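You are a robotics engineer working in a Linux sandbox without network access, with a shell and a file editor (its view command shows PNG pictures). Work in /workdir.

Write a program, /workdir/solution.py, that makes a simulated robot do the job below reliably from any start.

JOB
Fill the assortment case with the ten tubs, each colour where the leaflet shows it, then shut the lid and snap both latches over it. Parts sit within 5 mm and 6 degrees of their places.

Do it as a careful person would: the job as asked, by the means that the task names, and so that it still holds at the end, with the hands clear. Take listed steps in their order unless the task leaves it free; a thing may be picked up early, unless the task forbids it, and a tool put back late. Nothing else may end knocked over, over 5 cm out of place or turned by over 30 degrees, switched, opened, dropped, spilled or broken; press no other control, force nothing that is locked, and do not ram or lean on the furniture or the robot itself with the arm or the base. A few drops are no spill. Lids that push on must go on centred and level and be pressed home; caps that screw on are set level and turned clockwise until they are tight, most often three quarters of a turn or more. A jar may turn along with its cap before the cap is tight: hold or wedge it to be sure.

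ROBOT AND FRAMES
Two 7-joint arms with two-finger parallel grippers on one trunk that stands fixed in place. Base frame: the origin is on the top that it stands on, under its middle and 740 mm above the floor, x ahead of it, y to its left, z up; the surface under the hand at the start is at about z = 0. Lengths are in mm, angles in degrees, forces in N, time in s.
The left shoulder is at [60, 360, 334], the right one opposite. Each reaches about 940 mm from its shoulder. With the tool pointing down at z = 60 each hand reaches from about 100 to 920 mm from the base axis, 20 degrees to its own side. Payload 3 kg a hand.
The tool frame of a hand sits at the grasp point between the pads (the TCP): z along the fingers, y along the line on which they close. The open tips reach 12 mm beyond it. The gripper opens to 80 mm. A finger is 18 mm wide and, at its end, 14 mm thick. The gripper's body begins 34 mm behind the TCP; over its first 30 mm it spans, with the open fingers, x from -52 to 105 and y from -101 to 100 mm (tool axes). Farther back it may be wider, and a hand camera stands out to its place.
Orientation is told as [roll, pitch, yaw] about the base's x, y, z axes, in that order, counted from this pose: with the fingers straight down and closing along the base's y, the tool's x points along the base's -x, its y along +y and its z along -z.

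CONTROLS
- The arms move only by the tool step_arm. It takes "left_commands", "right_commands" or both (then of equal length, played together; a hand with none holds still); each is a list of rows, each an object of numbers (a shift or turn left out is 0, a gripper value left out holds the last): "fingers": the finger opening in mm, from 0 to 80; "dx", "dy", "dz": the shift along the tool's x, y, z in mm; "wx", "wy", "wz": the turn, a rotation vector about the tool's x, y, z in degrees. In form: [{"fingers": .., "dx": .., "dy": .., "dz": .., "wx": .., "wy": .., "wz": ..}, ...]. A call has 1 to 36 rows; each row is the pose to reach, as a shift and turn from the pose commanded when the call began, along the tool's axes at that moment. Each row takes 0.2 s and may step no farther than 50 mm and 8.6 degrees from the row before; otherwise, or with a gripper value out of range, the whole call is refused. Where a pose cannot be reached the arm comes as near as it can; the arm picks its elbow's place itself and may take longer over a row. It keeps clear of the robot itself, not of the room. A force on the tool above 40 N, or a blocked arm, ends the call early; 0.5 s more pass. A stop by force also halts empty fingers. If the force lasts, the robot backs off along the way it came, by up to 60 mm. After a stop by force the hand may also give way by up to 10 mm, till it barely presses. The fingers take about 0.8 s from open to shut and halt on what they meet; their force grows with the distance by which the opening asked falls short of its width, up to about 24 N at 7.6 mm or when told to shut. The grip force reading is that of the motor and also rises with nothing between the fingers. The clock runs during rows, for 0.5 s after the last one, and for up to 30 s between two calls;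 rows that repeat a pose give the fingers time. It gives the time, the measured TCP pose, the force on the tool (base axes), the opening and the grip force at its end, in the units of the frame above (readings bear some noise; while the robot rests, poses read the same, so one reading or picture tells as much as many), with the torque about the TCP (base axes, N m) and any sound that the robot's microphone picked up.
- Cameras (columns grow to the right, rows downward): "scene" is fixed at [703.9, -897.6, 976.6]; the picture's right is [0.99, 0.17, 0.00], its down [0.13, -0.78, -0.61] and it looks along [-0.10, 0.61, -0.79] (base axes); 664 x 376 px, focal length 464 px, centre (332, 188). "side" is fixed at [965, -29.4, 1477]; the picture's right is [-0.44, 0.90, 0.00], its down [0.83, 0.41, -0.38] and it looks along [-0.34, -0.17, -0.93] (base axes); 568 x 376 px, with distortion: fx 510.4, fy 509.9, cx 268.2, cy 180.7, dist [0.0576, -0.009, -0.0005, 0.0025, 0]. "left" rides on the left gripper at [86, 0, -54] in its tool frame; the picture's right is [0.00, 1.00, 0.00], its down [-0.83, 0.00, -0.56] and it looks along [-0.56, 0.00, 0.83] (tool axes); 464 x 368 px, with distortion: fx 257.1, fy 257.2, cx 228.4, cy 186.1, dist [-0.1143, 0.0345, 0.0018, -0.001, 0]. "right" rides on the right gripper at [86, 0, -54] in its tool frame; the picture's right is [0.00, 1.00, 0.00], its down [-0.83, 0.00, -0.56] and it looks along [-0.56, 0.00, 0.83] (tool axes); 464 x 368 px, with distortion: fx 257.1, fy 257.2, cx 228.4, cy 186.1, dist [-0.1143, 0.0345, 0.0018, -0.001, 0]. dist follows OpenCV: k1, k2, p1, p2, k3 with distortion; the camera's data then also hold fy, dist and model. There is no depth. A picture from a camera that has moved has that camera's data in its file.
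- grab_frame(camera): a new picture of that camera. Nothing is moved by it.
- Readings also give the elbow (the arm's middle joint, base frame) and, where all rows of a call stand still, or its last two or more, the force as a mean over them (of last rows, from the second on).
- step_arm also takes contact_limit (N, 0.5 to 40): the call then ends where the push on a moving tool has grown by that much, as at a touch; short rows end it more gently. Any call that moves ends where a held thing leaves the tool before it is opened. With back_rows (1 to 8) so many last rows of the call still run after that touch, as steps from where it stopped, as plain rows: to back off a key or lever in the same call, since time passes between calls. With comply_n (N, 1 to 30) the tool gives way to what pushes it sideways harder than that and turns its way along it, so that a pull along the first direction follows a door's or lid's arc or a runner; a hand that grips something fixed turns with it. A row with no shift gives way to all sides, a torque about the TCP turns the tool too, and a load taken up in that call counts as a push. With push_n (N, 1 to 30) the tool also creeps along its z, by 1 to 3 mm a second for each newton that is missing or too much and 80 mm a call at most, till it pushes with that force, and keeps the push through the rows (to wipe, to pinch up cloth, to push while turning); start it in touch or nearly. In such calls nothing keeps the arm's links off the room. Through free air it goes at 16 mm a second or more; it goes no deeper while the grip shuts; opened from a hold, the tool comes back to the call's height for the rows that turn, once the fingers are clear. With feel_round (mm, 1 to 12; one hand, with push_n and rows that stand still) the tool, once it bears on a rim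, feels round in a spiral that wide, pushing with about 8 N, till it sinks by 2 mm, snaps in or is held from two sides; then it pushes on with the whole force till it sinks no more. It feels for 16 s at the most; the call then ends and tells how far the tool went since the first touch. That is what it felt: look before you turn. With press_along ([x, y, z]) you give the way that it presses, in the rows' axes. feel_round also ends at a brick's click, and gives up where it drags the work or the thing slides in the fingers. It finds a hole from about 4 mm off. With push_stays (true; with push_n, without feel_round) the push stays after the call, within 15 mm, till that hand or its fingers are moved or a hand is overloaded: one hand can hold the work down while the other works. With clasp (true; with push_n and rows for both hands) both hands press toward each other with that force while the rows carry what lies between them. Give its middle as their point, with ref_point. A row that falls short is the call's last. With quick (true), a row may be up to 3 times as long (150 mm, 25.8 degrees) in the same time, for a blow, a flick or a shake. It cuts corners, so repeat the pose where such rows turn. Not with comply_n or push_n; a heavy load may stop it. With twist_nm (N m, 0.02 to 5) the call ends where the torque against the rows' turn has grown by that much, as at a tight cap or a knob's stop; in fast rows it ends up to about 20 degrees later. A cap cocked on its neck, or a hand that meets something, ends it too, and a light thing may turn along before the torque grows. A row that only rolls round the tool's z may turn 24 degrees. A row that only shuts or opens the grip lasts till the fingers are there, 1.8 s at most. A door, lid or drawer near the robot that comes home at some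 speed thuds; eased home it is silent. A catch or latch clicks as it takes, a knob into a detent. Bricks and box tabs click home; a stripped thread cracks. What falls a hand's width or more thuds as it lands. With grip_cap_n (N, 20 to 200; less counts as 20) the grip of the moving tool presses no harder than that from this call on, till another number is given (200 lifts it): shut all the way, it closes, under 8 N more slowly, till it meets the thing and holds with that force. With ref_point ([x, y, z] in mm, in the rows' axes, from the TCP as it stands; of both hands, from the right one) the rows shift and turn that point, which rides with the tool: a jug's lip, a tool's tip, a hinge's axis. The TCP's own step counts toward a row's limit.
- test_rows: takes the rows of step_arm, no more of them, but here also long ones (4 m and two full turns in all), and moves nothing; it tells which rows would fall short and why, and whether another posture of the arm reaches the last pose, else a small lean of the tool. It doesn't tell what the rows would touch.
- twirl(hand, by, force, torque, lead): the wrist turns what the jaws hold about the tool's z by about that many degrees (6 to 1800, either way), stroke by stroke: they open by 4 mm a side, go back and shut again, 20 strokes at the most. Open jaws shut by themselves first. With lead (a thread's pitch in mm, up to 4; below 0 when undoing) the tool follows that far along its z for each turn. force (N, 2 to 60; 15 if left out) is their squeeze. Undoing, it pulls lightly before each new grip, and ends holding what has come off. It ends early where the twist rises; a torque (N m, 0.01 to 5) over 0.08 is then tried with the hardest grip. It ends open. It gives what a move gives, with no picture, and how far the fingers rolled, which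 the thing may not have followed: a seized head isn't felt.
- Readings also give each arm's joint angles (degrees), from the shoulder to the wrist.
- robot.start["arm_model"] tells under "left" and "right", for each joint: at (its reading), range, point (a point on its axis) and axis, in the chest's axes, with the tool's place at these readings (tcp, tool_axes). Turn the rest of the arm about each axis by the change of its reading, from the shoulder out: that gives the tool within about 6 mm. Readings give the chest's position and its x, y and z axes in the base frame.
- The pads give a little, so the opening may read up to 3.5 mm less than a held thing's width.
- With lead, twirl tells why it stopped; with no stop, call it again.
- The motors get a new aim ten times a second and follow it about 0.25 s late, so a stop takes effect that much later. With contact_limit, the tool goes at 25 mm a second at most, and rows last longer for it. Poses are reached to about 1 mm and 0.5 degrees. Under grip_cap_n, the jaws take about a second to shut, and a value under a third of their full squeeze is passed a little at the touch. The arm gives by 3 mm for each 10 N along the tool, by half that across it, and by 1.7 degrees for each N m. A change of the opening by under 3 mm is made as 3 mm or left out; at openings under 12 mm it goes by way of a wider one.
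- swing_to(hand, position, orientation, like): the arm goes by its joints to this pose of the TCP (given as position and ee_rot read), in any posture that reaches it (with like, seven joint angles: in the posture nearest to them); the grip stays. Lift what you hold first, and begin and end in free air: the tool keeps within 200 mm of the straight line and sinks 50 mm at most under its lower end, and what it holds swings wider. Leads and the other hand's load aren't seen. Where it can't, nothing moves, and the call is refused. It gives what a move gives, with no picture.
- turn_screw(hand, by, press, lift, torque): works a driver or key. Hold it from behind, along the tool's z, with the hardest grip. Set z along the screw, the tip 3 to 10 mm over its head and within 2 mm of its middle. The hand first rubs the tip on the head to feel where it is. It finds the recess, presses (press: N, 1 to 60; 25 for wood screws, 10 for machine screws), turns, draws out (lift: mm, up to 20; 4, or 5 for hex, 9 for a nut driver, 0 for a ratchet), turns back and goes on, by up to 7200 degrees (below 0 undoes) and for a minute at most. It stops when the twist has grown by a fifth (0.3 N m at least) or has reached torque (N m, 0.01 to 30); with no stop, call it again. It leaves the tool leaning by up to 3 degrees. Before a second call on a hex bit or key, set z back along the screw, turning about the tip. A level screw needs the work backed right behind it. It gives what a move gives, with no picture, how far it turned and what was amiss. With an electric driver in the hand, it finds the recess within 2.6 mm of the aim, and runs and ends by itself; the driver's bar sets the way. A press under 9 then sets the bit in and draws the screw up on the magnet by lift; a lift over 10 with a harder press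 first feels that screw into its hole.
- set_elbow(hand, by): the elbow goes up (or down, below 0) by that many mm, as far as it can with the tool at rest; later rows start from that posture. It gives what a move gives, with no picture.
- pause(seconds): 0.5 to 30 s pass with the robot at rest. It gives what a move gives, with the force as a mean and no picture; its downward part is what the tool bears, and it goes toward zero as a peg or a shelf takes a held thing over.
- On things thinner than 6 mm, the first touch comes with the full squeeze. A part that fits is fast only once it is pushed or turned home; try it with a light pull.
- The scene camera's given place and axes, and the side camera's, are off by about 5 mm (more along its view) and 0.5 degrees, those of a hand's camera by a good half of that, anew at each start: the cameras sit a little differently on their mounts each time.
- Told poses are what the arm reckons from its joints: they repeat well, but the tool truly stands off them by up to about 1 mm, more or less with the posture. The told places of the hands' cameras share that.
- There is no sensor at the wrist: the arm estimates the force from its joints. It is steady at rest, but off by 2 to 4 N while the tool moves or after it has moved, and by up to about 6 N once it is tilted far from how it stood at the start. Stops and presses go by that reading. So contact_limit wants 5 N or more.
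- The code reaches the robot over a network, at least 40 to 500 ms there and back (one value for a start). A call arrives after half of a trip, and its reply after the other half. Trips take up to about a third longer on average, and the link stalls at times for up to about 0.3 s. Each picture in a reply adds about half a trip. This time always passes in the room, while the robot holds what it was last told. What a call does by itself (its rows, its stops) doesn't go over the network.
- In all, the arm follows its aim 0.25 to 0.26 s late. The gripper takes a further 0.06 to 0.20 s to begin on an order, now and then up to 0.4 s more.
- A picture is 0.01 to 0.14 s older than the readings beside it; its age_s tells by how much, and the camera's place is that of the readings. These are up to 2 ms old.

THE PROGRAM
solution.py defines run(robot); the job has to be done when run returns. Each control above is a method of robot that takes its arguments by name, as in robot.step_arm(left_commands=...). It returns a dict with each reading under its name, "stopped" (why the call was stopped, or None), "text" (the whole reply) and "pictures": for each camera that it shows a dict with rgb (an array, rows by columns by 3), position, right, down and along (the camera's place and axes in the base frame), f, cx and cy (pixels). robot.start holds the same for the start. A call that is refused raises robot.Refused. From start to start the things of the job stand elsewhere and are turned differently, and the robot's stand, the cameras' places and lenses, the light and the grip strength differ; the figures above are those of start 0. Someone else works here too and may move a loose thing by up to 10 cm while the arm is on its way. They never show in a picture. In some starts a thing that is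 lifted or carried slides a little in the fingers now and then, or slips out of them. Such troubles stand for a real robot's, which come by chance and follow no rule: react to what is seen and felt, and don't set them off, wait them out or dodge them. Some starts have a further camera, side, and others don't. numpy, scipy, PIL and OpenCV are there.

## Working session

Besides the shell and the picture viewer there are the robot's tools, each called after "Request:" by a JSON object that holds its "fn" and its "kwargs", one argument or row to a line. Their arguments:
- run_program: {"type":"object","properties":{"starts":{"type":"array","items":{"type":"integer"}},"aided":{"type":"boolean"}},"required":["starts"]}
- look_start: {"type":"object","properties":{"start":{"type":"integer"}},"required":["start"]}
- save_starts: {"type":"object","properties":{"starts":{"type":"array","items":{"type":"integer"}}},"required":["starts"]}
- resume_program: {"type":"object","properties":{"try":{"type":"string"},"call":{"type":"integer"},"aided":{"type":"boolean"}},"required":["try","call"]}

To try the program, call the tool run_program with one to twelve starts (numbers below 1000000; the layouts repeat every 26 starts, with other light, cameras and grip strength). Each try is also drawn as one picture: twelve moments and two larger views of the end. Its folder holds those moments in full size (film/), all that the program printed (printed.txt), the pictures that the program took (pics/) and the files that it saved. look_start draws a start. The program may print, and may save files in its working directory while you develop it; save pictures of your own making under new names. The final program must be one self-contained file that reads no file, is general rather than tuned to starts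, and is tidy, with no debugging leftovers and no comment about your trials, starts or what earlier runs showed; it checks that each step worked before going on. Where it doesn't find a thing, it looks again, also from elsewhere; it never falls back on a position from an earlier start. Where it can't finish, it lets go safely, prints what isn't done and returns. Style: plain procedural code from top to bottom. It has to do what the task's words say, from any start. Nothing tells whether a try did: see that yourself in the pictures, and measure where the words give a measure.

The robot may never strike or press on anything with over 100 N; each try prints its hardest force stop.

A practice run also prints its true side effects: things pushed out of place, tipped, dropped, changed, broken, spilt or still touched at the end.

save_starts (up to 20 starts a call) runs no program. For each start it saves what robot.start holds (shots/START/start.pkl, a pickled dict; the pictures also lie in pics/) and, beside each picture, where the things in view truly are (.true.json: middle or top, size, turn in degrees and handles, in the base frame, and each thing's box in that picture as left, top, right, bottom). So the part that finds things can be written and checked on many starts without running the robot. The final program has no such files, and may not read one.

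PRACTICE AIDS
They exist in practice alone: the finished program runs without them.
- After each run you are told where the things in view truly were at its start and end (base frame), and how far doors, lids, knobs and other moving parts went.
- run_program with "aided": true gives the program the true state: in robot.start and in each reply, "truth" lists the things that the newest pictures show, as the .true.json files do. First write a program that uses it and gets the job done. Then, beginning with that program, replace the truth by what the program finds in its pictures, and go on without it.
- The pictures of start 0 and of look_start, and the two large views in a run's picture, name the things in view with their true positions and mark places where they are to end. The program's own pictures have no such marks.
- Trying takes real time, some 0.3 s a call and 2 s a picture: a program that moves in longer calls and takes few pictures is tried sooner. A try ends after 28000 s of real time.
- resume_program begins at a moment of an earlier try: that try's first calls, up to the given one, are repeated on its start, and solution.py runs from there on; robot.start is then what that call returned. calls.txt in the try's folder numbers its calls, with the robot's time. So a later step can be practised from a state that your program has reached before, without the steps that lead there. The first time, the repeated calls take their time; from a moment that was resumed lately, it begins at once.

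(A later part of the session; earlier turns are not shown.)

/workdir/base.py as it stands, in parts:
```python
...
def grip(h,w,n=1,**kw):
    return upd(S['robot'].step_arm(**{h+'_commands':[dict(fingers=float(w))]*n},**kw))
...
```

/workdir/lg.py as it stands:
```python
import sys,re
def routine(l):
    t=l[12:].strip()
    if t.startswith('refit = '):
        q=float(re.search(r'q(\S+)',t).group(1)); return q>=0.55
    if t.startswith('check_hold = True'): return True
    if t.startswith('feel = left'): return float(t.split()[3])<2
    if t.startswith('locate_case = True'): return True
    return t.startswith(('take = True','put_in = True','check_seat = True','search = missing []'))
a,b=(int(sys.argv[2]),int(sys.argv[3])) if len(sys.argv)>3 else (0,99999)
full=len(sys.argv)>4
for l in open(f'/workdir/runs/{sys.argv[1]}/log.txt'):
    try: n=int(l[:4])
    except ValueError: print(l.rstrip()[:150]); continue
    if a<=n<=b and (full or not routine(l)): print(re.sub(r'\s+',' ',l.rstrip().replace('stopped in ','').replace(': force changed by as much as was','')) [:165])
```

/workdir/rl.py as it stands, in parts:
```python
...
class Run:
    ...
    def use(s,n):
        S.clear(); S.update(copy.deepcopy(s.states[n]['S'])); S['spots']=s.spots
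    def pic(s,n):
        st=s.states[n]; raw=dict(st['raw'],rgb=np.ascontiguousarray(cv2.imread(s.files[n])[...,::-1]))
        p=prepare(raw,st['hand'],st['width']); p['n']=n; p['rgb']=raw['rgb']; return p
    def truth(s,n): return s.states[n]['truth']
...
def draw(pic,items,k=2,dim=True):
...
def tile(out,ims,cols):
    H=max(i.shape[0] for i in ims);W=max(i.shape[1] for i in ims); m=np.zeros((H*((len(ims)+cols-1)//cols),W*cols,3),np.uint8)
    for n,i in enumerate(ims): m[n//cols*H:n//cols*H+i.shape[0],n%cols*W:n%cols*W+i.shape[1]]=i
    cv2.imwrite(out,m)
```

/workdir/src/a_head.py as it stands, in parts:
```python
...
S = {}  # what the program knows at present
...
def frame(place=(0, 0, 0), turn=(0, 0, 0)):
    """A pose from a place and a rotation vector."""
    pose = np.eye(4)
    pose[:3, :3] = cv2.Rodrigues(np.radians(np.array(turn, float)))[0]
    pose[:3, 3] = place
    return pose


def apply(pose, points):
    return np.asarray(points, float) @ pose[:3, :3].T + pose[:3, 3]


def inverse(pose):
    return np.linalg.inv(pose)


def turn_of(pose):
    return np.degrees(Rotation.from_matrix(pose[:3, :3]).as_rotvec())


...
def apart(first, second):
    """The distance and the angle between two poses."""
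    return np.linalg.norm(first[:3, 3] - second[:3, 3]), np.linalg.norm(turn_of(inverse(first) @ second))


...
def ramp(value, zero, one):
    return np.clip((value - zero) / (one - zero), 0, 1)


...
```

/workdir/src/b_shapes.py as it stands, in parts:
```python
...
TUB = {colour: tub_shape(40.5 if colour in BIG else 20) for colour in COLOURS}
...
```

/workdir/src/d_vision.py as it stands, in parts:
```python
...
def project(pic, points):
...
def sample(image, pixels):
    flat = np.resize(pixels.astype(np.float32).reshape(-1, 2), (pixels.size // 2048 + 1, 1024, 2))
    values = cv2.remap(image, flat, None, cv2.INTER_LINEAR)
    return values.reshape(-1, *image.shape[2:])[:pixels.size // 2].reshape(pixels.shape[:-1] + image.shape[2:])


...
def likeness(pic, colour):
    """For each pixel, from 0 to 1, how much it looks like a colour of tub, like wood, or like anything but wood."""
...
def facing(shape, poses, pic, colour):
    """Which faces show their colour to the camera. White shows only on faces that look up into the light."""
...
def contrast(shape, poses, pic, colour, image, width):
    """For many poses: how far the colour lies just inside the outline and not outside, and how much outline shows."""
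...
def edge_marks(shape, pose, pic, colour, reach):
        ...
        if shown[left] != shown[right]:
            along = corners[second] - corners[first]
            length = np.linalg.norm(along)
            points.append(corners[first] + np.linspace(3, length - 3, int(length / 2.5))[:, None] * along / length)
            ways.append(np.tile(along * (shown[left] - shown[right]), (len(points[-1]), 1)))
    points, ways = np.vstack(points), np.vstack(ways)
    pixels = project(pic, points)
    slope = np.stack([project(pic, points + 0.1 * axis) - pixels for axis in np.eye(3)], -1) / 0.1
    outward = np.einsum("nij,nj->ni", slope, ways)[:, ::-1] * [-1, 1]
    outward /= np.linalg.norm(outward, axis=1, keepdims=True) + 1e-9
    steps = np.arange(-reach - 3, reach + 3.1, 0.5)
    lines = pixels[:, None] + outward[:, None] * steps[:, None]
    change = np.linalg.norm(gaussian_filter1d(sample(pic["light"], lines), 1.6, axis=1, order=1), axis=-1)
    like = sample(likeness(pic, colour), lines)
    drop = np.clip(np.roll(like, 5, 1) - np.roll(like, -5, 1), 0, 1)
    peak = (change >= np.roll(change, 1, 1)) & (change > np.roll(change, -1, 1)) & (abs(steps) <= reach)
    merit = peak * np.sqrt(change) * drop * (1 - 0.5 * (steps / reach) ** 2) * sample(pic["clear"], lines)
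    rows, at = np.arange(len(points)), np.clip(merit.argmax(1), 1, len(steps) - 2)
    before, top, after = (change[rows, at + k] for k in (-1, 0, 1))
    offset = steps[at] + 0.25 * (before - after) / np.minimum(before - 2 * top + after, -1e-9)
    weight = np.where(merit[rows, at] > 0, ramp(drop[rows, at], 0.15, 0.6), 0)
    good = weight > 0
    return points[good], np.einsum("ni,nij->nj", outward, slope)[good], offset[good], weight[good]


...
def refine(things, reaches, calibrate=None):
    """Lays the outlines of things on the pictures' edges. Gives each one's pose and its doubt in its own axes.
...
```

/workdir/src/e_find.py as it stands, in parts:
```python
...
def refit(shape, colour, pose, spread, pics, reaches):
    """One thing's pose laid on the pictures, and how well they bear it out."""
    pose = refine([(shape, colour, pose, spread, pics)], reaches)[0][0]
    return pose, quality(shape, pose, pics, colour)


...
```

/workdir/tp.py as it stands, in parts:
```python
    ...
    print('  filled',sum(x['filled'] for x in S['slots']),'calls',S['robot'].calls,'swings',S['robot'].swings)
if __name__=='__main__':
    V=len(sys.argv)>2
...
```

```bash
cd /workdir; for s in 29 30 31 33; do echo == $s; python3 lg.py 014_start$s 0 500 | grep -v 'move_tub.*> \[' | grep -v "STOP row 1[12] \|feel = left.*low2[3-7]" | cut -c1-140 | grep -v "draw_back\|heard click\|= True\|sweep\|lid_height\|STOP row 8"; done; python3 lg.py 014_start34 62 90 1
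```

```text
== 29
 48 101s swing right [-93.1 53.1 118.3 153. -69. 43.5 -68.9] -> [-92.4 53.8 117.8 152.8 -69.8 44.3 -68.5]
 68 140s refit = q0.48 moved[-1. 0.8 0.9][-0.8 0. 0. ] white [ 542.6 -180.3 234.9] tilt20 err[ 0.6 0.7 -2.1] tilt21
 71 146s refit = q0.53 moved[-0.5 -0.3 0.1][ 0.7 0.3 -0.1] white [ 571.2 -280.2 84.9] tilt1 err[ 1.2 -0.2 -2.1] tilt0
 76 153s move_tub red [ 623.7 -419.1 27.8] tilt19 err[-0.3 0.9 -2.2] tilt19 study
 76 153s search_near [ 623.7 -419.1 27.8]
 83 163s search_near = missing [] red [ 623.8 -418.8 28.4] tilt19 err[-0.2 1.2 -1.6] tilt19
 115 214s STOP row 10 (right hand): force changed by as much as
 221 405s swing right [ 130.1 44.5 -128.8 148.3 57.8 65.2 93.4] -> [ 127.3 46.9 -127. 148.1 59.9 67.7 91.8]
 245 454s heard thud
 248 467s feel = left 6.7 F[-0.3 0.1 0.6]
== 30
 46 88s take = False w71.4
 46 88s search_near [ 461.7 -590. 27.8]
 54 97s swing right [-119.1 37.9 102. 125.2 -40.2 64.5 -177.5] -> [-118.4 39.7 102.1 125.2 -42. 65.5 -176.2]
 56 102s search_near = missing [] orange [ 492.5 -672.3 22.6] tilt0 err[ 0.5 -0.3 0.6] tilt0
 73 135s move_tub red [ 654.9 -454.2 18.8] tilt175 err[ 3.9 0.8 -0.2] tilt87 study
 73 135s search_near [ 654.9 -454.2 18.8]
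 79 144s swing right [ -8.2 19.5 -0. 95.3 0.8 60.3 -188.6] -> [ -9.7 19.5 1.7 95.2 0. 60.2 -188. ]
 81 150s search_near = missing [] red [ 651.3 -454.7 19.3] tilt87 err[0.3 0.3 0.3] tilt87
 96 175s feel = left 2.3 F[-1.2 -0.3 0.7] low20
 99 178s move_tub red [ 651.3 -454.7 19.3] tilt87 err[0.3 0.3 0.3] tilt87 right cost20 w55 at[-15. 0. 0.] -> spot
 106 191s set_down
 110 202s STOP row 18 (right hand): force changed by as much as
 110 206s feel = left 8.6 F[-0.1 -2.3 -2. ] low-1
 112 209s search_near [ 349.1 -669. 111.7]
 118 219s swing right [-145.7 41.3 112.1 134. -39.6 65. -191.2] -> [-143.4 44.7 111.2 133.6 -42.7 67.5 -189. ]
 120 225s search_near = missing [] red [ 355.2 -670.2 23. ] tilt1 err[ 0.2 -1.2 1. ] tilt0
 184 345s refit = q0.37 moved[0.1 0. 0.3][ 0.3 0.2 -0. ] white [ 560.7 -160.8 234.3] tilt20 err[0.7 0.2 0.3] tilt20
 274 490s feel = left 7.3 F[-0.3 0.7 1.4]
 308 556s swing right [-84.6 48.3 131.8 151.7 -51.8 64.3 42.8] -> [-83.1 49.4 130.7 151.4 -53.2 65.5 43.7]
 324 582s SHORT left 6.3 [ 14.2 48.3 31.4 96.3 -33.6 45.3 -112.3] clock: 583.0 left_position: [559.4, -86.4, 61.0] left_ee_rot: [-0.3, 0.0, 
== 31
 108 198s feel = left 12.4 F[ 2. -0.6 0.4] low28
 240 423s feel = left 8.1 F[ 0.9 -0.7 1.3]
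== 33
 102 206s swing right [ 11.3 -18.8 0.1 142.8 24.4 53. 91.5] -> [ 9.7 -18.8 1.7 142.8 25.1 53. 90.7]
 107 216s REFUSED swing_to it found no way there; nothing moved
 107 216s travel = FAILED right [ 386.9 -196.9 94.9] at [ 386.6 -195.8 319.2] [ 9.6 -33.1 16.1 151.6 10.2 60.9 112.4]
 107 216s put_in = False
 107 216s set_down
 109 221s swing right [ 29.9 34.7 -61.3 94.7 6.5 66.6 86.5] -> [ 29.4 34. -60.4 94.8 5.5 66.5 87. ]
 112 225s STOP row 18 (right hand): force changed by as much as
 112 230s feel = left 11.4 F[-0.8 -0.6 0.2] low2
 114 233s search_near [ 649.8 -640.3 115.6]
 120 245s search_near = missing [] red [ 647.6 -645.1 21.3] tilt0 err[-0.4 -0.1 -0.7] tilt0
 214 418s move_tub green [649.8 19.4 17.4] tilt85 err[-0.2 -0.6 -1.6] tilt87 study
 214 418s search_near [649.8 19.4 17.4]
 224 438s search_near = missing [] green [649.4 19.6 16.9] tilt88 err[-0.6 -0.4 -2.1] tilt87
 224 438s move_tub green [ 599.9 -324.9 28.5] tilt18 err[-1.1 0.1 -1.5] tilt19 study
 224 438s search_near [ 599.9 -324.9 28.5]
 233 457s search_near = missing [] green [ 600. -325.2 29.6] tilt19 err[-1. -0.2 -0.4] tilt19
 233 457s move_tub green [649.4 19.6 16.9] tilt88 err[-0.6 -0.4 -2.1] tilt87 right cost23 w55 at[-21. 0. 0.] -> spot
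 239 472s set_down
 242 476s swing right [ 49.2 8.1 3.2 119.5 -73.8 39.6 -74.3] -> [ 50.7 8.1 1.5 119.5 -73.3 39.2 -74.7]
 245 480s STOP row 16 (right hand): force changed by as much as
 245 485s feel = left 19.2 F[-1.7 1.6 0.5] low10
 247 488s search_near [500.6 109.3 123.7]
 254 505s search_near = missing [] green [507.2 110.5 31.5] tilt0 err[-0.8 -0.5 -2.5] tilt0
 257 512s swing left [-36.1 -16.1 0. 133.6 -0. 62.6 -36.1] -> [-35.4 -16.2 -0.7 133.5 -0.2 62.7 -35.8]
 268 543s REFUSED swing_to it found no way there; nothing moved
 268 543s travel = FAILED right [ 467.6 -213.4 99.4] at [ 486.7 -226.2 349.8] [ 39.8 -23.6 -26.8 140.8 10.6 54.5 103.2]
 268 543s put_in = False
 268 543s set_down
 270 545s swing right [ -6.1 -14.4 -2.6 142.7 40.8 36.7 -79.2] -> [ -4.6 -14.2 -4. 142.6 40. 36.7 -78.6]
 273 552s STOP row 15 (right hand): force changed by as much as
 273 557s feel = left 23.6 F[-1. -0.1 2.5] low15
 275 560s search_near [ 559.6 -400.1 132.3]
 281 570s search_near = missing [] green [ 556.6 -403. 33.6] tilt1 err[-0.4 -0. -0.4] tilt0
 330 667s heard thud
 333 681s feel = left 7.7 F[-1.1 1.3 3. ]
 355 713s SHORT left 8.3 [ 21.8 49.5 24.6 90.4 -26.5 45.7 -36.9] clock: 714.4 left_position: [571.6, -109.3, 62.0] left_ee_rot: [0.3, -0.1, 
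 364 732s swing right [ 3. -36.6 -2.3 157.6 31.1 59.2 -99.1] -> [ 4.3 -36.6 -3.7 157.6 30.3 58.9 -98.4]
 63 150s take = True w54.1
 66 157s locate_case = True q0.90 case [ 519.2 -203.4] 157.4 err[-0.7 -1.5] 0.4
 66 157s refit = q0.67 moved[ 0.9 -0.2 0.1][-0.2 0. 0.1] white [ 506.6 -236.4 234.1] tilt20 err[0.6 0.6 0.1] tilt20
 66 157s check_hold = True w54.1 est[ 0.9 0.2 16.9] true[ 0.2 -0.1 16.6]
 69 167s refit = q0.76 moved[-0.7 -0.2 -0.1][ 0.1 -0.1 -0.1] white [ 453.1 -144.9 86.3] tilt5 err[-0.9 1.1 0.3] tilt5
 69 167s check_hold = True w54.1 est[ 0.2 0.4 17. ] true[ 1.4 1.1 17.3]
 71 172s feel = left 0.3 F[-0.9 -0.1 -1.2] low26
 73 176s put_in = True
 74 176s refit = q0.96 moved[1.9 5.4 1.2][ 4.5 0.4 -0. ] white [ 450.4 -150.3 29.2] tilt5 err[-0.6 0.7 -0.8] tilt5
 78 186s refit = q0.99 moved[1.3 5.6 2. ][ 5.2 0.3 -0. ] white [ 450.8 -150.7 30. ] tilt5 err[-0.2 0.3 0. ] tilt5
 78 186s press_home
 80 192s STOP row 8 (right hand): force changed by as much as
 80 195s feel = left 7.2 F[-0.8 1.3 1.8]
 85 203s swing right [ 27.5 -12.5 -0.2 132.3 7.1 73.6 24.6] -> [ 26. -12.5 1.3 132.3 7.2 73.6 24.4]
 89 216s refit = q1.00 moved[-0.2 1.2 -0.6][-0. 0.3 0. ] white [ 454. -147.2 27.4] tilt0 err[ 1. 0.8 -0.6] tilt0
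 89 216s check_seat = True
 89 216s move_tub red [567.2 50.9 33.1] tilt1 err[ 1.2 1.9 -0.9] tilt0 right cost4 w40 at[ 0. -10. 17.] -> [-102.5 -28. ]
```

```bash
cd /workdir
cat > x2.py <<'EOF'
from rl import *
def sharpness(shape, poses, pic):
    first, second, left, right = shape["edges"].T
    shown = facing(shape, poses, pic, None)
    local = shape["corners"][first, None] + (shape["corners"][second] - shape["corners"][first])[:, None] * np.linspace(0.1, 0.9, 6)[:, None]
    pixels = project(pic, local.reshape(-1, 3) @ poses[:, :3, :3].transpose(0, 2, 1) + poses[:, None, :3, 3]).reshape(len(poses), -1, 6, 2)
    along = pixels[:, :, -1] - pixels[:, :, 0]
    length = np.linalg.norm(along, axis=-1) + 1e-6
    across = (along[..., ::-1] * [1, -1] * WID / length[..., None])[:, :, None]
    clear = sample(pic["clear"], pixels)
    if "tone" not in pic["maps"]: pic["maps"]["tone"] = np.log(cv2.GaussianBlur(pic["light"], (0, 0), 0.8) + 0.03)
    tone = pic["maps"]["tone"]
    step = np.linalg.norm(((sample(tone, pixels + across) - sample(tone, pixels - across)) * clear[..., None]).sum(2), axis=-1) / (clear.sum(2) + 1e-6)
    weight = clear.mean(2) * length * np.maximum(shown[:, left], shown[:, right])
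    return (weight * step / (step + SAT)).sum(1) / (weight.sum(1) + 1e-6)
WID,SAT=2,0.3
_em=edge_marks
def edge_marks2(shape, pose, pic, colour, reach):
    if colour: return _em(shape,pose,pic,colour,reach)
    shown = facing(shape, pose[None], pic, colour)[0]
    corners = apply(pose, shape["corners"])
    points, ways = [np.zeros((0, 3))], [np.zeros((0, 3))]
    for first, second, left, right in shape["edges"]:
        if shown[left] or shown[right]:
            along = corners[second] - corners[first]
            length = np.linalg.norm(along)
            points.append(corners[first] + np.linspace(3, length - 3, int(length / 2.5))[:, None] * along / length)
            ways.append(np.tile(along, (len(points[-1]), 1)))
    points, ways = np.vstack(points), np.vstack(ways)
    pixels = project(pic, points)
    slope = np.stack([project(pic, points + 0.1 * axis) - pixels for axis in np.eye(3)], -1) / 0.1
    outward = np.einsum("nij,nj->ni", slope, ways)[:, ::-1] * [-1, 1]
    outward /= np.linalg.norm(outward, axis=1, keepdims=True) + 1e-9
    steps = np.arange(-reach - 3, reach + 3.1, 0.5)
    lines = pixels[:, None] + outward[:, None] * steps[:, None]
    change = np.linalg.norm(gaussian_filter1d(sample(pic["light"], lines), 1.6, axis=1, order=1), axis=-1)
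    peak = (change >= np.roll(change, 1, 1)) & (change > np.roll(change, -1, 1)) & (abs(steps) <= reach)
    merit = peak * np.sqrt(change) * (1 - 0.5 * (steps / reach) ** 2) * sample(pic["clear"], lines)
    rows, at = np.arange(len(points)), np.clip(merit.argmax(1), 1, len(steps) - 2)
    before, top, after = (change[rows, at + k] for k in (-1, 0, 1))
    offset = steps[at] + 0.25 * (before - after) / np.minimum(before - 2 * top + after, -1e-9)
    weight = np.where(merit[rows, at] > 0, ramp(top/np.linalg.norm(sample(pic["light"],pixels)+.03,axis=-1), 0.005, 0.03), 0)
    good = weight > 0
    return points[good], np.einsum("ni,nij->nj", outward, slope)[good], offset[good], weight[good]
import rl; rl.edge_marks=edge_marks2
SLIPS=np.array([frame((x,0,z),(0,t,0)) for x in np.arange(-12,12.1,1.5) for z in np.arange(-9,12.1,1.5) for t in range(-24,25,3)])
SIZE=np.array([np.linalg.norm([T[0,3],T[2,3],turn_of(T)[1]/2]) for T in SLIPS])
def find_held(pic,colour,grip):
    shape=TUB[colour]; poses=pic['tool']@SLIPS@inverse(grip)
    total,seen,_=contrast(shape,poses,pic,colour,likeness(pic,colour),4)
    score=sharpness(shape,poses,pic)+KC*total/(seen+1)-0.004*SIZE
    across=abs(grip[:3,1]); best=[]
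    for i in np.argsort(-score)[:NB]:
        pose=refine([(shape,None,poses[i],np.r_[2-across,1+2*across],[pic])],(4,2,2))[0][0]
        t,s,_=contrast(shape,pose[None],pic,colour,likeness(pic,colour),4)
        best.append((sharpness(shape,pose[None],pic)[0]+KC*t[0]/(s[0]+1)-.004*SIZE[i],pose))
    return max(best,key=lambda e:e[0])
KC,NB=0.3,3
if __name__=='__main__':
  rng=np.random.default_rng(0); out=[]; bad=[]
  for r in sorted(glob.glob('runs/014_start*'))[:int(sys.argv[1])]:
    R=Run(r[5:]); 
    for n in R.states:
        if not R.states[n]['S']['held'] or n>300: continue
        R.use(n); p=R.pic(n); h=S['held']; c=h['colour']
        t=[t for t in R.truth(n) if t['name']==c+' tub']
        if not t: continue
        t=min(t,key=lambda t:np.linalg.norm(p['tool'][:3,3]-t['centre']))
        t0=time.time(); q,pose=find_held(p,c,h['grip']); dt=time.time()-t0
        d=frame((rng.uniform(-7,7),0,rng.uniform(-7,7)),(0,rng.uniform(-15,15),0))
        q2,pose2=find_held(p,c,h['grip']@d)
        e=inverse(p['tool'])[:3,:3]@(pose[:3,3]-t['centre']); te=np.degrees(np.arccos(pose[2,2]))-t['tilt']
        out.append((*e,te,*apart(pose,pose2),q))
        if np.linalg.norm(e)>3.5 or abs(te)>2.5 or max(apart(pose,pose2))>2: print(r[-2:],n,c,f'q{q:.2f} {q2:.2f}',e,round(te,1),np.array(apart(pose,pose2))); bad.append(draw(p,[(TUB[c],pose),(TUB[c],pose2,(0,255,0))],1))
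  out=np.array(out); np.set_printoptions(precision=2); print(len(out),dt,out.mean(0),out.std(0),np.percentile(out[:,-1],[0,5,50]))
  if bad: tile('v/a.png',bad[:12],4)
EOF
time python3 x2.py 8
```

```text
28 104 red q1.06 1.03 [-2.7  0.3  2.2] 2.1 [2. 2.]
28 192 blue q1.13 1.09 [-1.2  1.8  3.1] -1.2 [1.7 3.8]
29 68 white q0.92 0.78 [-1.6 -0.   1.5] -0.4 [ 9.9 28.8]
29 93 red q1.04 1.02 [-0.7  1.   1.6] 0.5 [2.7 1.1]
31 166 blue q1.05 1.02 [-2.3  0.9 -0.5] -1.0 [1.  2.1]
31 217 green q0.99 0.98 [-3.5  0.6  0.5] -0.6 [1.2 1.4]
32 126 red q0.83 0.91 [-1.5 -0.4  3.9] 12.2 [2.  1.1]
32 129 red q1.06 0.79 [-1.7 -0.1  0.9] 1.6 [2.9 7.8]
33 133 red q1.10 1.07 [-1.1 -0.2  3.4] -1.6 [1.2 2.8]
33 209 blue q1.14 1.12 [-0.6  0.2  3.2] -1.3 [1.1 2.7]
33 266 green q1.12 1.10 [-1.9  0.5 -0.7] -2.8 [0.7 1.5]
33 272 green q1.23 1.21 [-1.1  0.3 -0.9] -4.7 [0.8 1.6]
34 117 red q1.07 1.05 [-0.9 -0.2  0.7] -2.7 [0.4 0.9]
34 120 red q1.10 1.07 [-1.9 -0.2  0.5] -2.5 [0.2 0.3]
168 0.11189961433410645 [-0.68  0.27  0.14   nan  0.28  0.5   1.07] [0.92 0.58 1.51  nan 0.89 2.34 0.06] [0.8  0.96 1.08]/workdir/x2.py:72: RuntimeWarning: invalid value encountered in arccos
  e=inverse(p['tool'])[:3,:3]@(pose[:3,3]-t['centre']); te=np.degrees(np.arccos(pose[2,2]))-t['tilt']

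real	0m35.302s
user	0m33.748s
sys	0m3.979s
```

View /workdir/v/a.png

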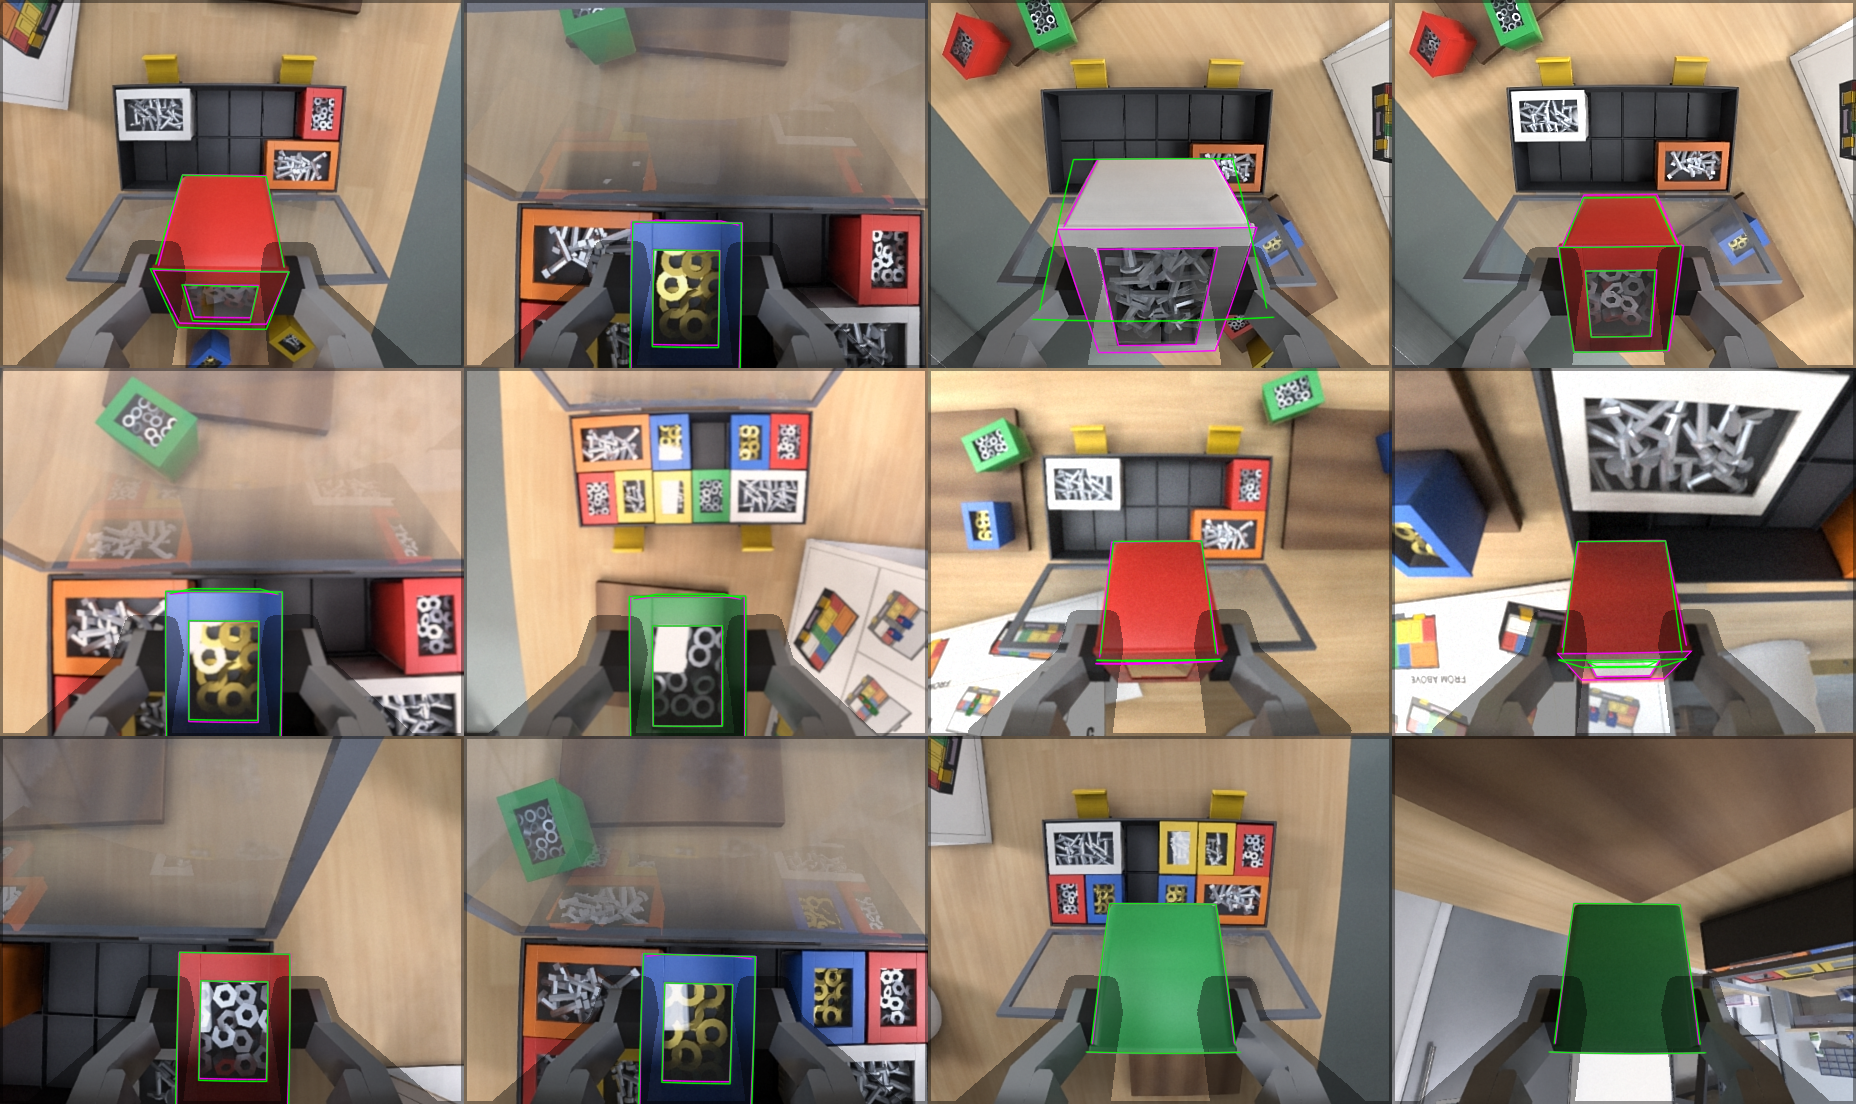

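```bash
cd /workdir; python3 - <<'EOF'
s=open('x2.py').read()
s=s.replace("return (weight * step / (step + SAT)).sum(1) / (weight.sum(1) + 1e-6)","return (weight * (step / (step + SAT) - BASE)).sum(1) / 1000\nBASE=0.4")
a=s.index('def find_held'); 
s=s[:a]+'''def find_held(pic,colour,grip):
    shape=TUB[colour]; poses=pic['tool']@SLIPS@inverse(grip)
    def merit(poses):
        total,seen,_=contrast(shape,poses,pic,colour,likeness(pic,colour),4)
        return sharpness(shape,poses,pic)+KC*(total-0.3*seen)/1000
    across=abs(grip[:3,1]); prior=pic['tool']@inverse(grip)
    seeds=[prior,*poses[np.argsort(-merit(poses)+PEN*SIZE)[:NB]]]
    fits=np.array([refine([(shape,None,seed,np.r_[1.5-.7*across,.7+1.3*across],[pic])],(4,2,2))[0][0] for seed in seeds])
    score=merit(fits)-BON*(np.arange(len(fits))>0)
    return score.max(),fits[score.argmax()]
KC,NB,PEN,BON=eval(sys.argv[1])
SAT,BASE,WID=eval(sys.argv[2])
if __name__=='__main__':
  rng=np.random.default_rng(0); out=[]; bad=[]; old=[]
  for r in sorted(glob.glob('runs/014_start*')):
    R=Run(r[5:]); 
    for n in R.states:
        if not R.states[n]['S']['held'] or n>300: continue
        R.use(n); p=R.pic(n); h=S['held']; c=h['colour']
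        t=[t for t in R.truth(n) if t['name']==c+' tub']
        if not t: continue
        t=min(t,key=lambda t:np.linalg.norm(p['tool'][:3,3]-t['centre']))
        t0=time.time(); q,pose=find_held(p,c,h['grip']); dt=time.time()-t0
        d=frame((rng.uniform(-7,7),0,rng.uniform(-7,7)),(0,rng.uniform(-15,15),0))
        q2,pose2=find_held(p,c,h['grip']@d)
        across=abs(h['grip'][:3,1]); po,_=refit(TUB[c],c,p['tool']@inverse(h['grip']),np.r_[4-3*across,1.5+6*across],[p],(16,9,5,3,2))
        err=lambda T:(*(inverse(p['tool'])[:3,:3]@(T[:3,3]-t['centre'])),np.degrees(np.arccos(min(T[2,2],1)))-t['tilt'])
        out.append((*err(pose),*err(pose2),*err(po),q))
        if max(abs(np.array(err(pose))))>3.5 or max(abs(np.array(err(pose2))))>4: print(r[-2:],n,c,f'q{q:.2f} {q2:.2f}',np.array(err(pose)),np.array(err(pose2)),np.array(err(po))); bad.append(draw(p,[(TUB[c],pose),(TUB[c],pose2,(0,255,0))],1))
  out=np.array(out); np.set_printoptions(precision=2); print(len(out),'\\n',out.mean(0),'\\n',out.std(0),np.percentile(out[:,-1],[0,5,50]))
  if bad: tile('v/a.png',bad[:12],4)
'''
open('x2.py','w').write(s)
EOF
(python3 x2.py 0.3,3,0.001,0.02 0.3,0.4,2 > v/o1.txt &  python3 x2.py 0.6,3,0.001,0.03 0.2,0.5,2 > v/o2.txt; wait); cat v/o1.txt v/o2.txt
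```

```text
33 133 red q0.27 0.27 [-0.8 -0.2  5.2  1.3] [-0.6 -0.2  5.2  1.7] [-0.9 -0.1  3.3 -1.4]
33 266 green q0.25 0.25 [-1.5  0.5 -4.5 -9.7] [-1.4  0.5 -4.5 -9.7] [-2.   0.5 -1.5 -4.5]
33 272 green q0.31 0.31 [-0.6  0.3 -4.1 -1.6] [-0.6  0.3 -4.1 -1.6] [-1.1  0.3 -0.9 -4.6]
168 
 [-0.63  0.27  0.06 -0.18 -0.61  0.27  0.07 -0.13 -0.75  0.32  0.25 -0.08  0.33] 
 [0.88 0.58 1.57 1.08 0.9  0.57 1.59 1.18 0.83 0.57 1.39 1.34 0.08] [0.21 0.26 0.31]
28 68 white q0.36 0.34 [1.8 0.2 0.3 6. ] [ 2.  -0.1  2.1  3.5] [-1.9 -0.   1.3 -1. ]
33 133 red q0.34 0.33 [-1.1 -0.2  3.4 -1.6] [-0.6 -0.2  5.2  1.7] [-0.9 -0.1  3.3 -1.4]
33 266 green q0.28 0.28 [-1.5  0.5 -4.5 -9.7] [-1.5  0.5 -4.5 -9.7] [-2.   0.5 -1.5 -4.5]
33 272 green q0.32 0.32 [-0.6  0.3 -4.1 -1.6] [-0.6  0.3 -4.1 -1.6] [-1.1  0.3 -0.9 -4.6]
168 
 [-0.61  0.27  0.05 -0.23 -0.58  0.28  0.06 -0.12 -0.75  0.32  0.25 -0.08  0.41] 
 [0.88 0.58 1.51 1.17 0.87 0.58 1.55 1.21 0.83 0.57 1.39 1.34 0.1 ] [0.2  0.29 0.39]
```

```bash
cd /workdir; ls; wc -l src/*.py; cat src/a_head.py src/b_shapes.py
```

```text
base.py
c0.py
cam.py
data.py
e1.py
e2.py
fit0.py
fit1.py
fit2.py
k0.py
k1.py
lg.py
mont.py
pics
rl.py
runs
sheet.py
shots
solution.py
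src
start0
t1.py
t2.py
tc.py
tile.py
tl.py
tm.py
tp.py
tq.py
tr.py
tv.py
tz.py
v
x1.py
x2.py
zoom.py
  111 src/a_head.py
   94 src/b_shapes.py
  207 src/c_motion.py
  234 src/d_vision.py
  197 src/e_find.py
  221 src/f_plan.py
  122 src/g_look.py
  338 src/h_job.py
   94 src/z_dev.py
 1618 total
"""Fills the assortment case as its leaflet shows, shuts the lid and snaps both latches.

Poses are 4x4 matrices in the base frame (mm, degrees). A solid is an array of its eight corners.
"""
import itertools

import cv2
import numpy as np
from scipy.ndimage import gaussian_filter, gaussian_filter1d, maximum_filter, minimum_filter
from scipy.spatial.transform import Rotation

HANDS = ("right", "left")
UP = np.array([0.0, 0.0, 1.0])
S = {}  # what the program knows at present


# ---------------------------------------------------------------- geometry

CORNERS = np.array([[-1, -1], [1, -1], [1, 1], [-1, 1]])
FACES = np.array([(0, 3, 2, 1), (4, 5, 6, 7), (0, 1, 5, 4), (1, 2, 6, 5), (2, 3, 7, 6), (3, 0, 4, 7)])
FACE_LEFT_OF = {(face[i - 1], face[i]): n for n, face in enumerate(FACES) for i in range(4)}
EDGES = np.array([(a, b, n, FACE_LEFT_OF[b, a]) for (a, b), n in FACE_LEFT_OF.items() if a < b])
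NO_FACE = 6


def frame(place=(0, 0, 0), turn=(0, 0, 0)):
    """A pose from a place and a rotation vector."""
    pose = np.eye(4)
    pose[:3, :3] = cv2.Rodrigues(np.radians(np.array(turn, float)))[0]
    pose[:3, 3] = place
    return pose


def apply(pose, points):
    return np.asarray(points, float) @ pose[:3, :3].T + pose[:3, 3]


def inverse(pose):
    return np.linalg.inv(pose)


def turn_of(pose):
    return np.degrees(Rotation.from_matrix(pose[:3, :3]).as_rotvec())


def heading(pose):
    return np.degrees(np.arctan2(pose[1, 0], pose[0, 0]))


def shifted(pose, by):
    return frame(by) @ pose


def raised(pose, height):
    return shifted(pose, UP * max(height - pose[2, 3], 0))


def apart(first, second):
    """The distance and the angle between two poses."""
    return np.linalg.norm(first[:3, 3] - second[:3, 3]), np.linalg.norm(turn_of(inverse(first) @ second))


def tool_pose(place, yaw, pitch=0):
    """The tool pointing down, turned by yaw, then leant about the line on which its fingers close."""
    return frame(place, (0, 0, yaw)) @ frame(turn=(0, 180 + pitch, 0))


def lean_and_yaw(pose):
    """Splits a tool pose into its lean from straight down (a rotation vector) and its yaw."""
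    axis = np.cross(-UP, pose[:3, 2])
    size = np.linalg.norm(axis)
    lean = axis / max(size, 1e-9) * np.degrees(np.arctan2(size, -pose[2, 2]))
    return lean, heading(frame(turn=-lean) @ pose) + 180


def wrap(angle):
    return (angle + 180) % 360 - 180


def ramp(value, zero, one):
    return np.clip((value - zero) / (one - zero), 0, 1)


def rectangle(xs, ys, z):
    return np.array([(xs[0], ys[0], z), (xs[1], ys[0], z), (xs[1], ys[1], z), (xs[0], ys[1], z)], float)


def block(xs, ys, zs):
    return np.vstack([rectangle(xs, ys, z) for z in zs])


def face_normals(solids):
    corners = solids[..., FACES, :]
    normals = np.cross(corners[..., 2, :] - corners[..., 0, :], corners[..., 3, :] - corners[..., 1, :])
    return normals / np.linalg.norm(normals, axis=-1, keepdims=True)


def gap(solids, others, far=30):
    """The least distance between two groups of solids, by separating axes, up to far; negative where they overlap."""
    solids, others = np.reshape(solids, (-1, 8, 3)), np.reshape(others, (-1, 8, 3))
    rough = np.maximum(solids.min(1)[:, None] - others.max(1), others.min(1) - solids.max(1)[:, None]).max(-1)
    mine, theirs = np.nonzero(rough < far)
    if not len(mine):
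        return far
    first, second = solids[mine], others[theirs]
    sides = [solid[:, [1, 3, 4]] - solid[:, :1] for solid in (first, second)]
    across = np.cross(sides[0][:, :, None], sides[1][:, None]).reshape(-1, 9, 3) + 1e-6
    across /= np.linalg.norm(across, axis=-1, keepdims=True)
    axes = np.concatenate([face_normals(first), face_normals(second), across], 1).transpose(0, 2, 1)
    first, second = first @ axes, second @ axes
    return min(far, np.maximum(first.min(1) - second.max(1), second.min(1) - first.max(1)).max(1).min())


# ---------------------------------------------------------------- the shapes of things

def outline(corners, edges):
    """What the pictures are matched with: corners, edges (two corners and the faces on either side) and faces."""
    normals = face_normals(corners[:8])
    return dict(corners=corners, edges=np.array(edges), normals=normals, levels=(corners[FACES[:, 0]] * normals).sum(1))


def tub_shape(half):
    """A tub's frame lies in its middle, with y along its 55 mm side. It has a lip and a window on top."""
    body = np.vstack([rectangle((2.6 - half, half - 2.6), (-24.3, 24.3), -22), rectangle((-half, half), (-27.5, 27.5), 22)])
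    window = rectangle((8 - half, half - 8), (-17.5, 17.5), 22)
    under_lip = rectangle((1 - half, half - 1), (-26.5, 26.5), 20)
    window_edges = [(8 + (i + 1) % 4, 8 + i, 1, NO_FACE) for i in range(4)]
    top_edges = [(4 + i, 4 + (i + 1) % 4, 1, NO_FACE) for i in range(4)]
    body_edges = [(a, b + 8 * (b == a + 4), left, right) for a, b, left, right in EDGES]
    corners = np.vstack([body, window, under_lip])
    return dict(outline(corners, body_edges + window_edges), solid=body, top=outline(corners, top_edges + window_edges))


COLOURS = ("orange", "white", "red", "yellow", "blue", "green")
BIG = ("orange", "white")
TUB = {colour: tub_shape(40.5 if colour in BIG else 20) for colour in COLOURS}
RESTS = [frame(turn=turn) for turn in ((0, 0, 0), (0, 87, 0), (86, 0, 0), (180, 0, 0))]

# The case's frame lies on the table under its middle, with y toward the hinge.
FLOOR, RIM, LID_TOP = 6.0, 50.5, 55.5
HINGE, LID_OPEN, LID_REACH = np.array([0, 61.5, 53]), 108, 133
LATCH_X, LATCH_Y, LATCH_Z, LATCH_OPEN, LATCH_REACH = (-75, 75), -62.5, 27, 65, 31
CASE = outline(block((-126, 126), (-59.3, 59.3), (0, RIM)), EDGES)
CASE_FRONT = outline(CASE["corners"], EDGES[(CASE["corners"][EDGES[:, :2], 1] < 0).any(1)])
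SHUT_CASE = outline(block((-126, 126), (-59.3, 59.3), (0, LID_TOP)), CASE_FRONT["edges"])
WALLS = [block(xs, ys, (0, RIM)) for xs, ys in (((-126, 126), (-59.3, -56.3)), ((-126, 126), (56.3, 59.3)),
                                                ((-126, -123), (-59.3, 59.3)), ((123, 126), (-59.3, 59.3)))]

# The leaflet's frame lies in the middle of its lower edge; the sheet leans back from there.
SHEET = frame((0, 0, 5), (62, 0, 0))
LEAFLET = outline(apply(SHEET, block((-210, 210), (0, 297), (-2, 0))), EDGES[(EDGES[:, :2] % 4 < 2).any(1)])
PLAN_MIDDLE, PLAN_CELL, POCKET = np.array([100.5, 47]), np.array([20.2, 28]), np.array([41, 56])

TABLE_TOP = block((-500, 1500), (-1500, 1500), (-50, 12))
HAND = [block((-20, 20), (-101, 101), (-70, -34)), block((-24, 24), (-101, 101), (-120, -70)),
        block((-53, -29), (-17, 17), (-82, -41)), block((68, 105), (-21, 21), (-82, -46)),
        block((20, 70), (-6, 6), (-96, -64)), block((-43, 43), (-43, 43), (-260, -98)),
        block((-25, 25), (-97, -30), (-158, -110))]
LINK = block((-54, 54), (-54, 54), (-54, 54))
CAMERA_AT, CAMERA_ALONG = np.array([86, 0, -54]), np.array([-0.563, 0, 0.8265])


def lid_solids(angle):
    hinge = frame(HINGE, (-angle, 0, 0))
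    return apply(hinge, [block((-127, 127), (-122, 0), (-3, 3)), block((-31, 31), (-LID_REACH - 1, -120), (-3, 3))])


def latch_solid(x, angle):
    return apply(frame((x, LATCH_Y, LATCH_Z), (angle, 0, 0)), block((-18, 18), (-1.5, 10.5), (0, LATCH_REACH + 0.5)))


def finger_solids(opening):
    y = opening / 2
    finger = [block((-9, 9), (y, y + 14), (-5, 12)),
              np.vstack([rectangle((-14, 14), (y, y + 30), -34), rectangle((-9, 9), (y, y + 14), -5)])]
    return [*finger, *(np.array(finger) * [-1, -1, 1])]


def tub_solid(tub):
    return apply(tub["pose"], TUB[tub["colour"]]["solid"])


def held_solid(pose):
    """The held tub with the tool at this pose."""
    return apply(pose @ inverse(S["held"]["grip"]), TUB[S["held"]["colour"]]["solid"])


def case_solids():
    parts = [*WALLS, *lid_solids(S["lid"]), *(latch_solid(x, angle) for x, angle in S["latches"].items())]
    return list(apply(S["case"], parts))


def seat_pose(slot):
    return S["case"] @ frame((*slot["place"], FLOOR + 22))


def things(leave_out=None):
    """All that is known to stand on the table."""
    solids = [tub_solid(tub) for tub in S["tubs"] if tub is not leave_out]
    if S["case"] is not None:
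        solids += case_solids()
        solids += [apply(seat_pose(slot), TUB[slot["colour"]]["solid"]) for slot in S["slots"] if slot["filled"]]
    if S["leaflet"] is not None:
        solids.append(apply(S["leaflet"], LEAFLET["corners"]))
    return solids
```

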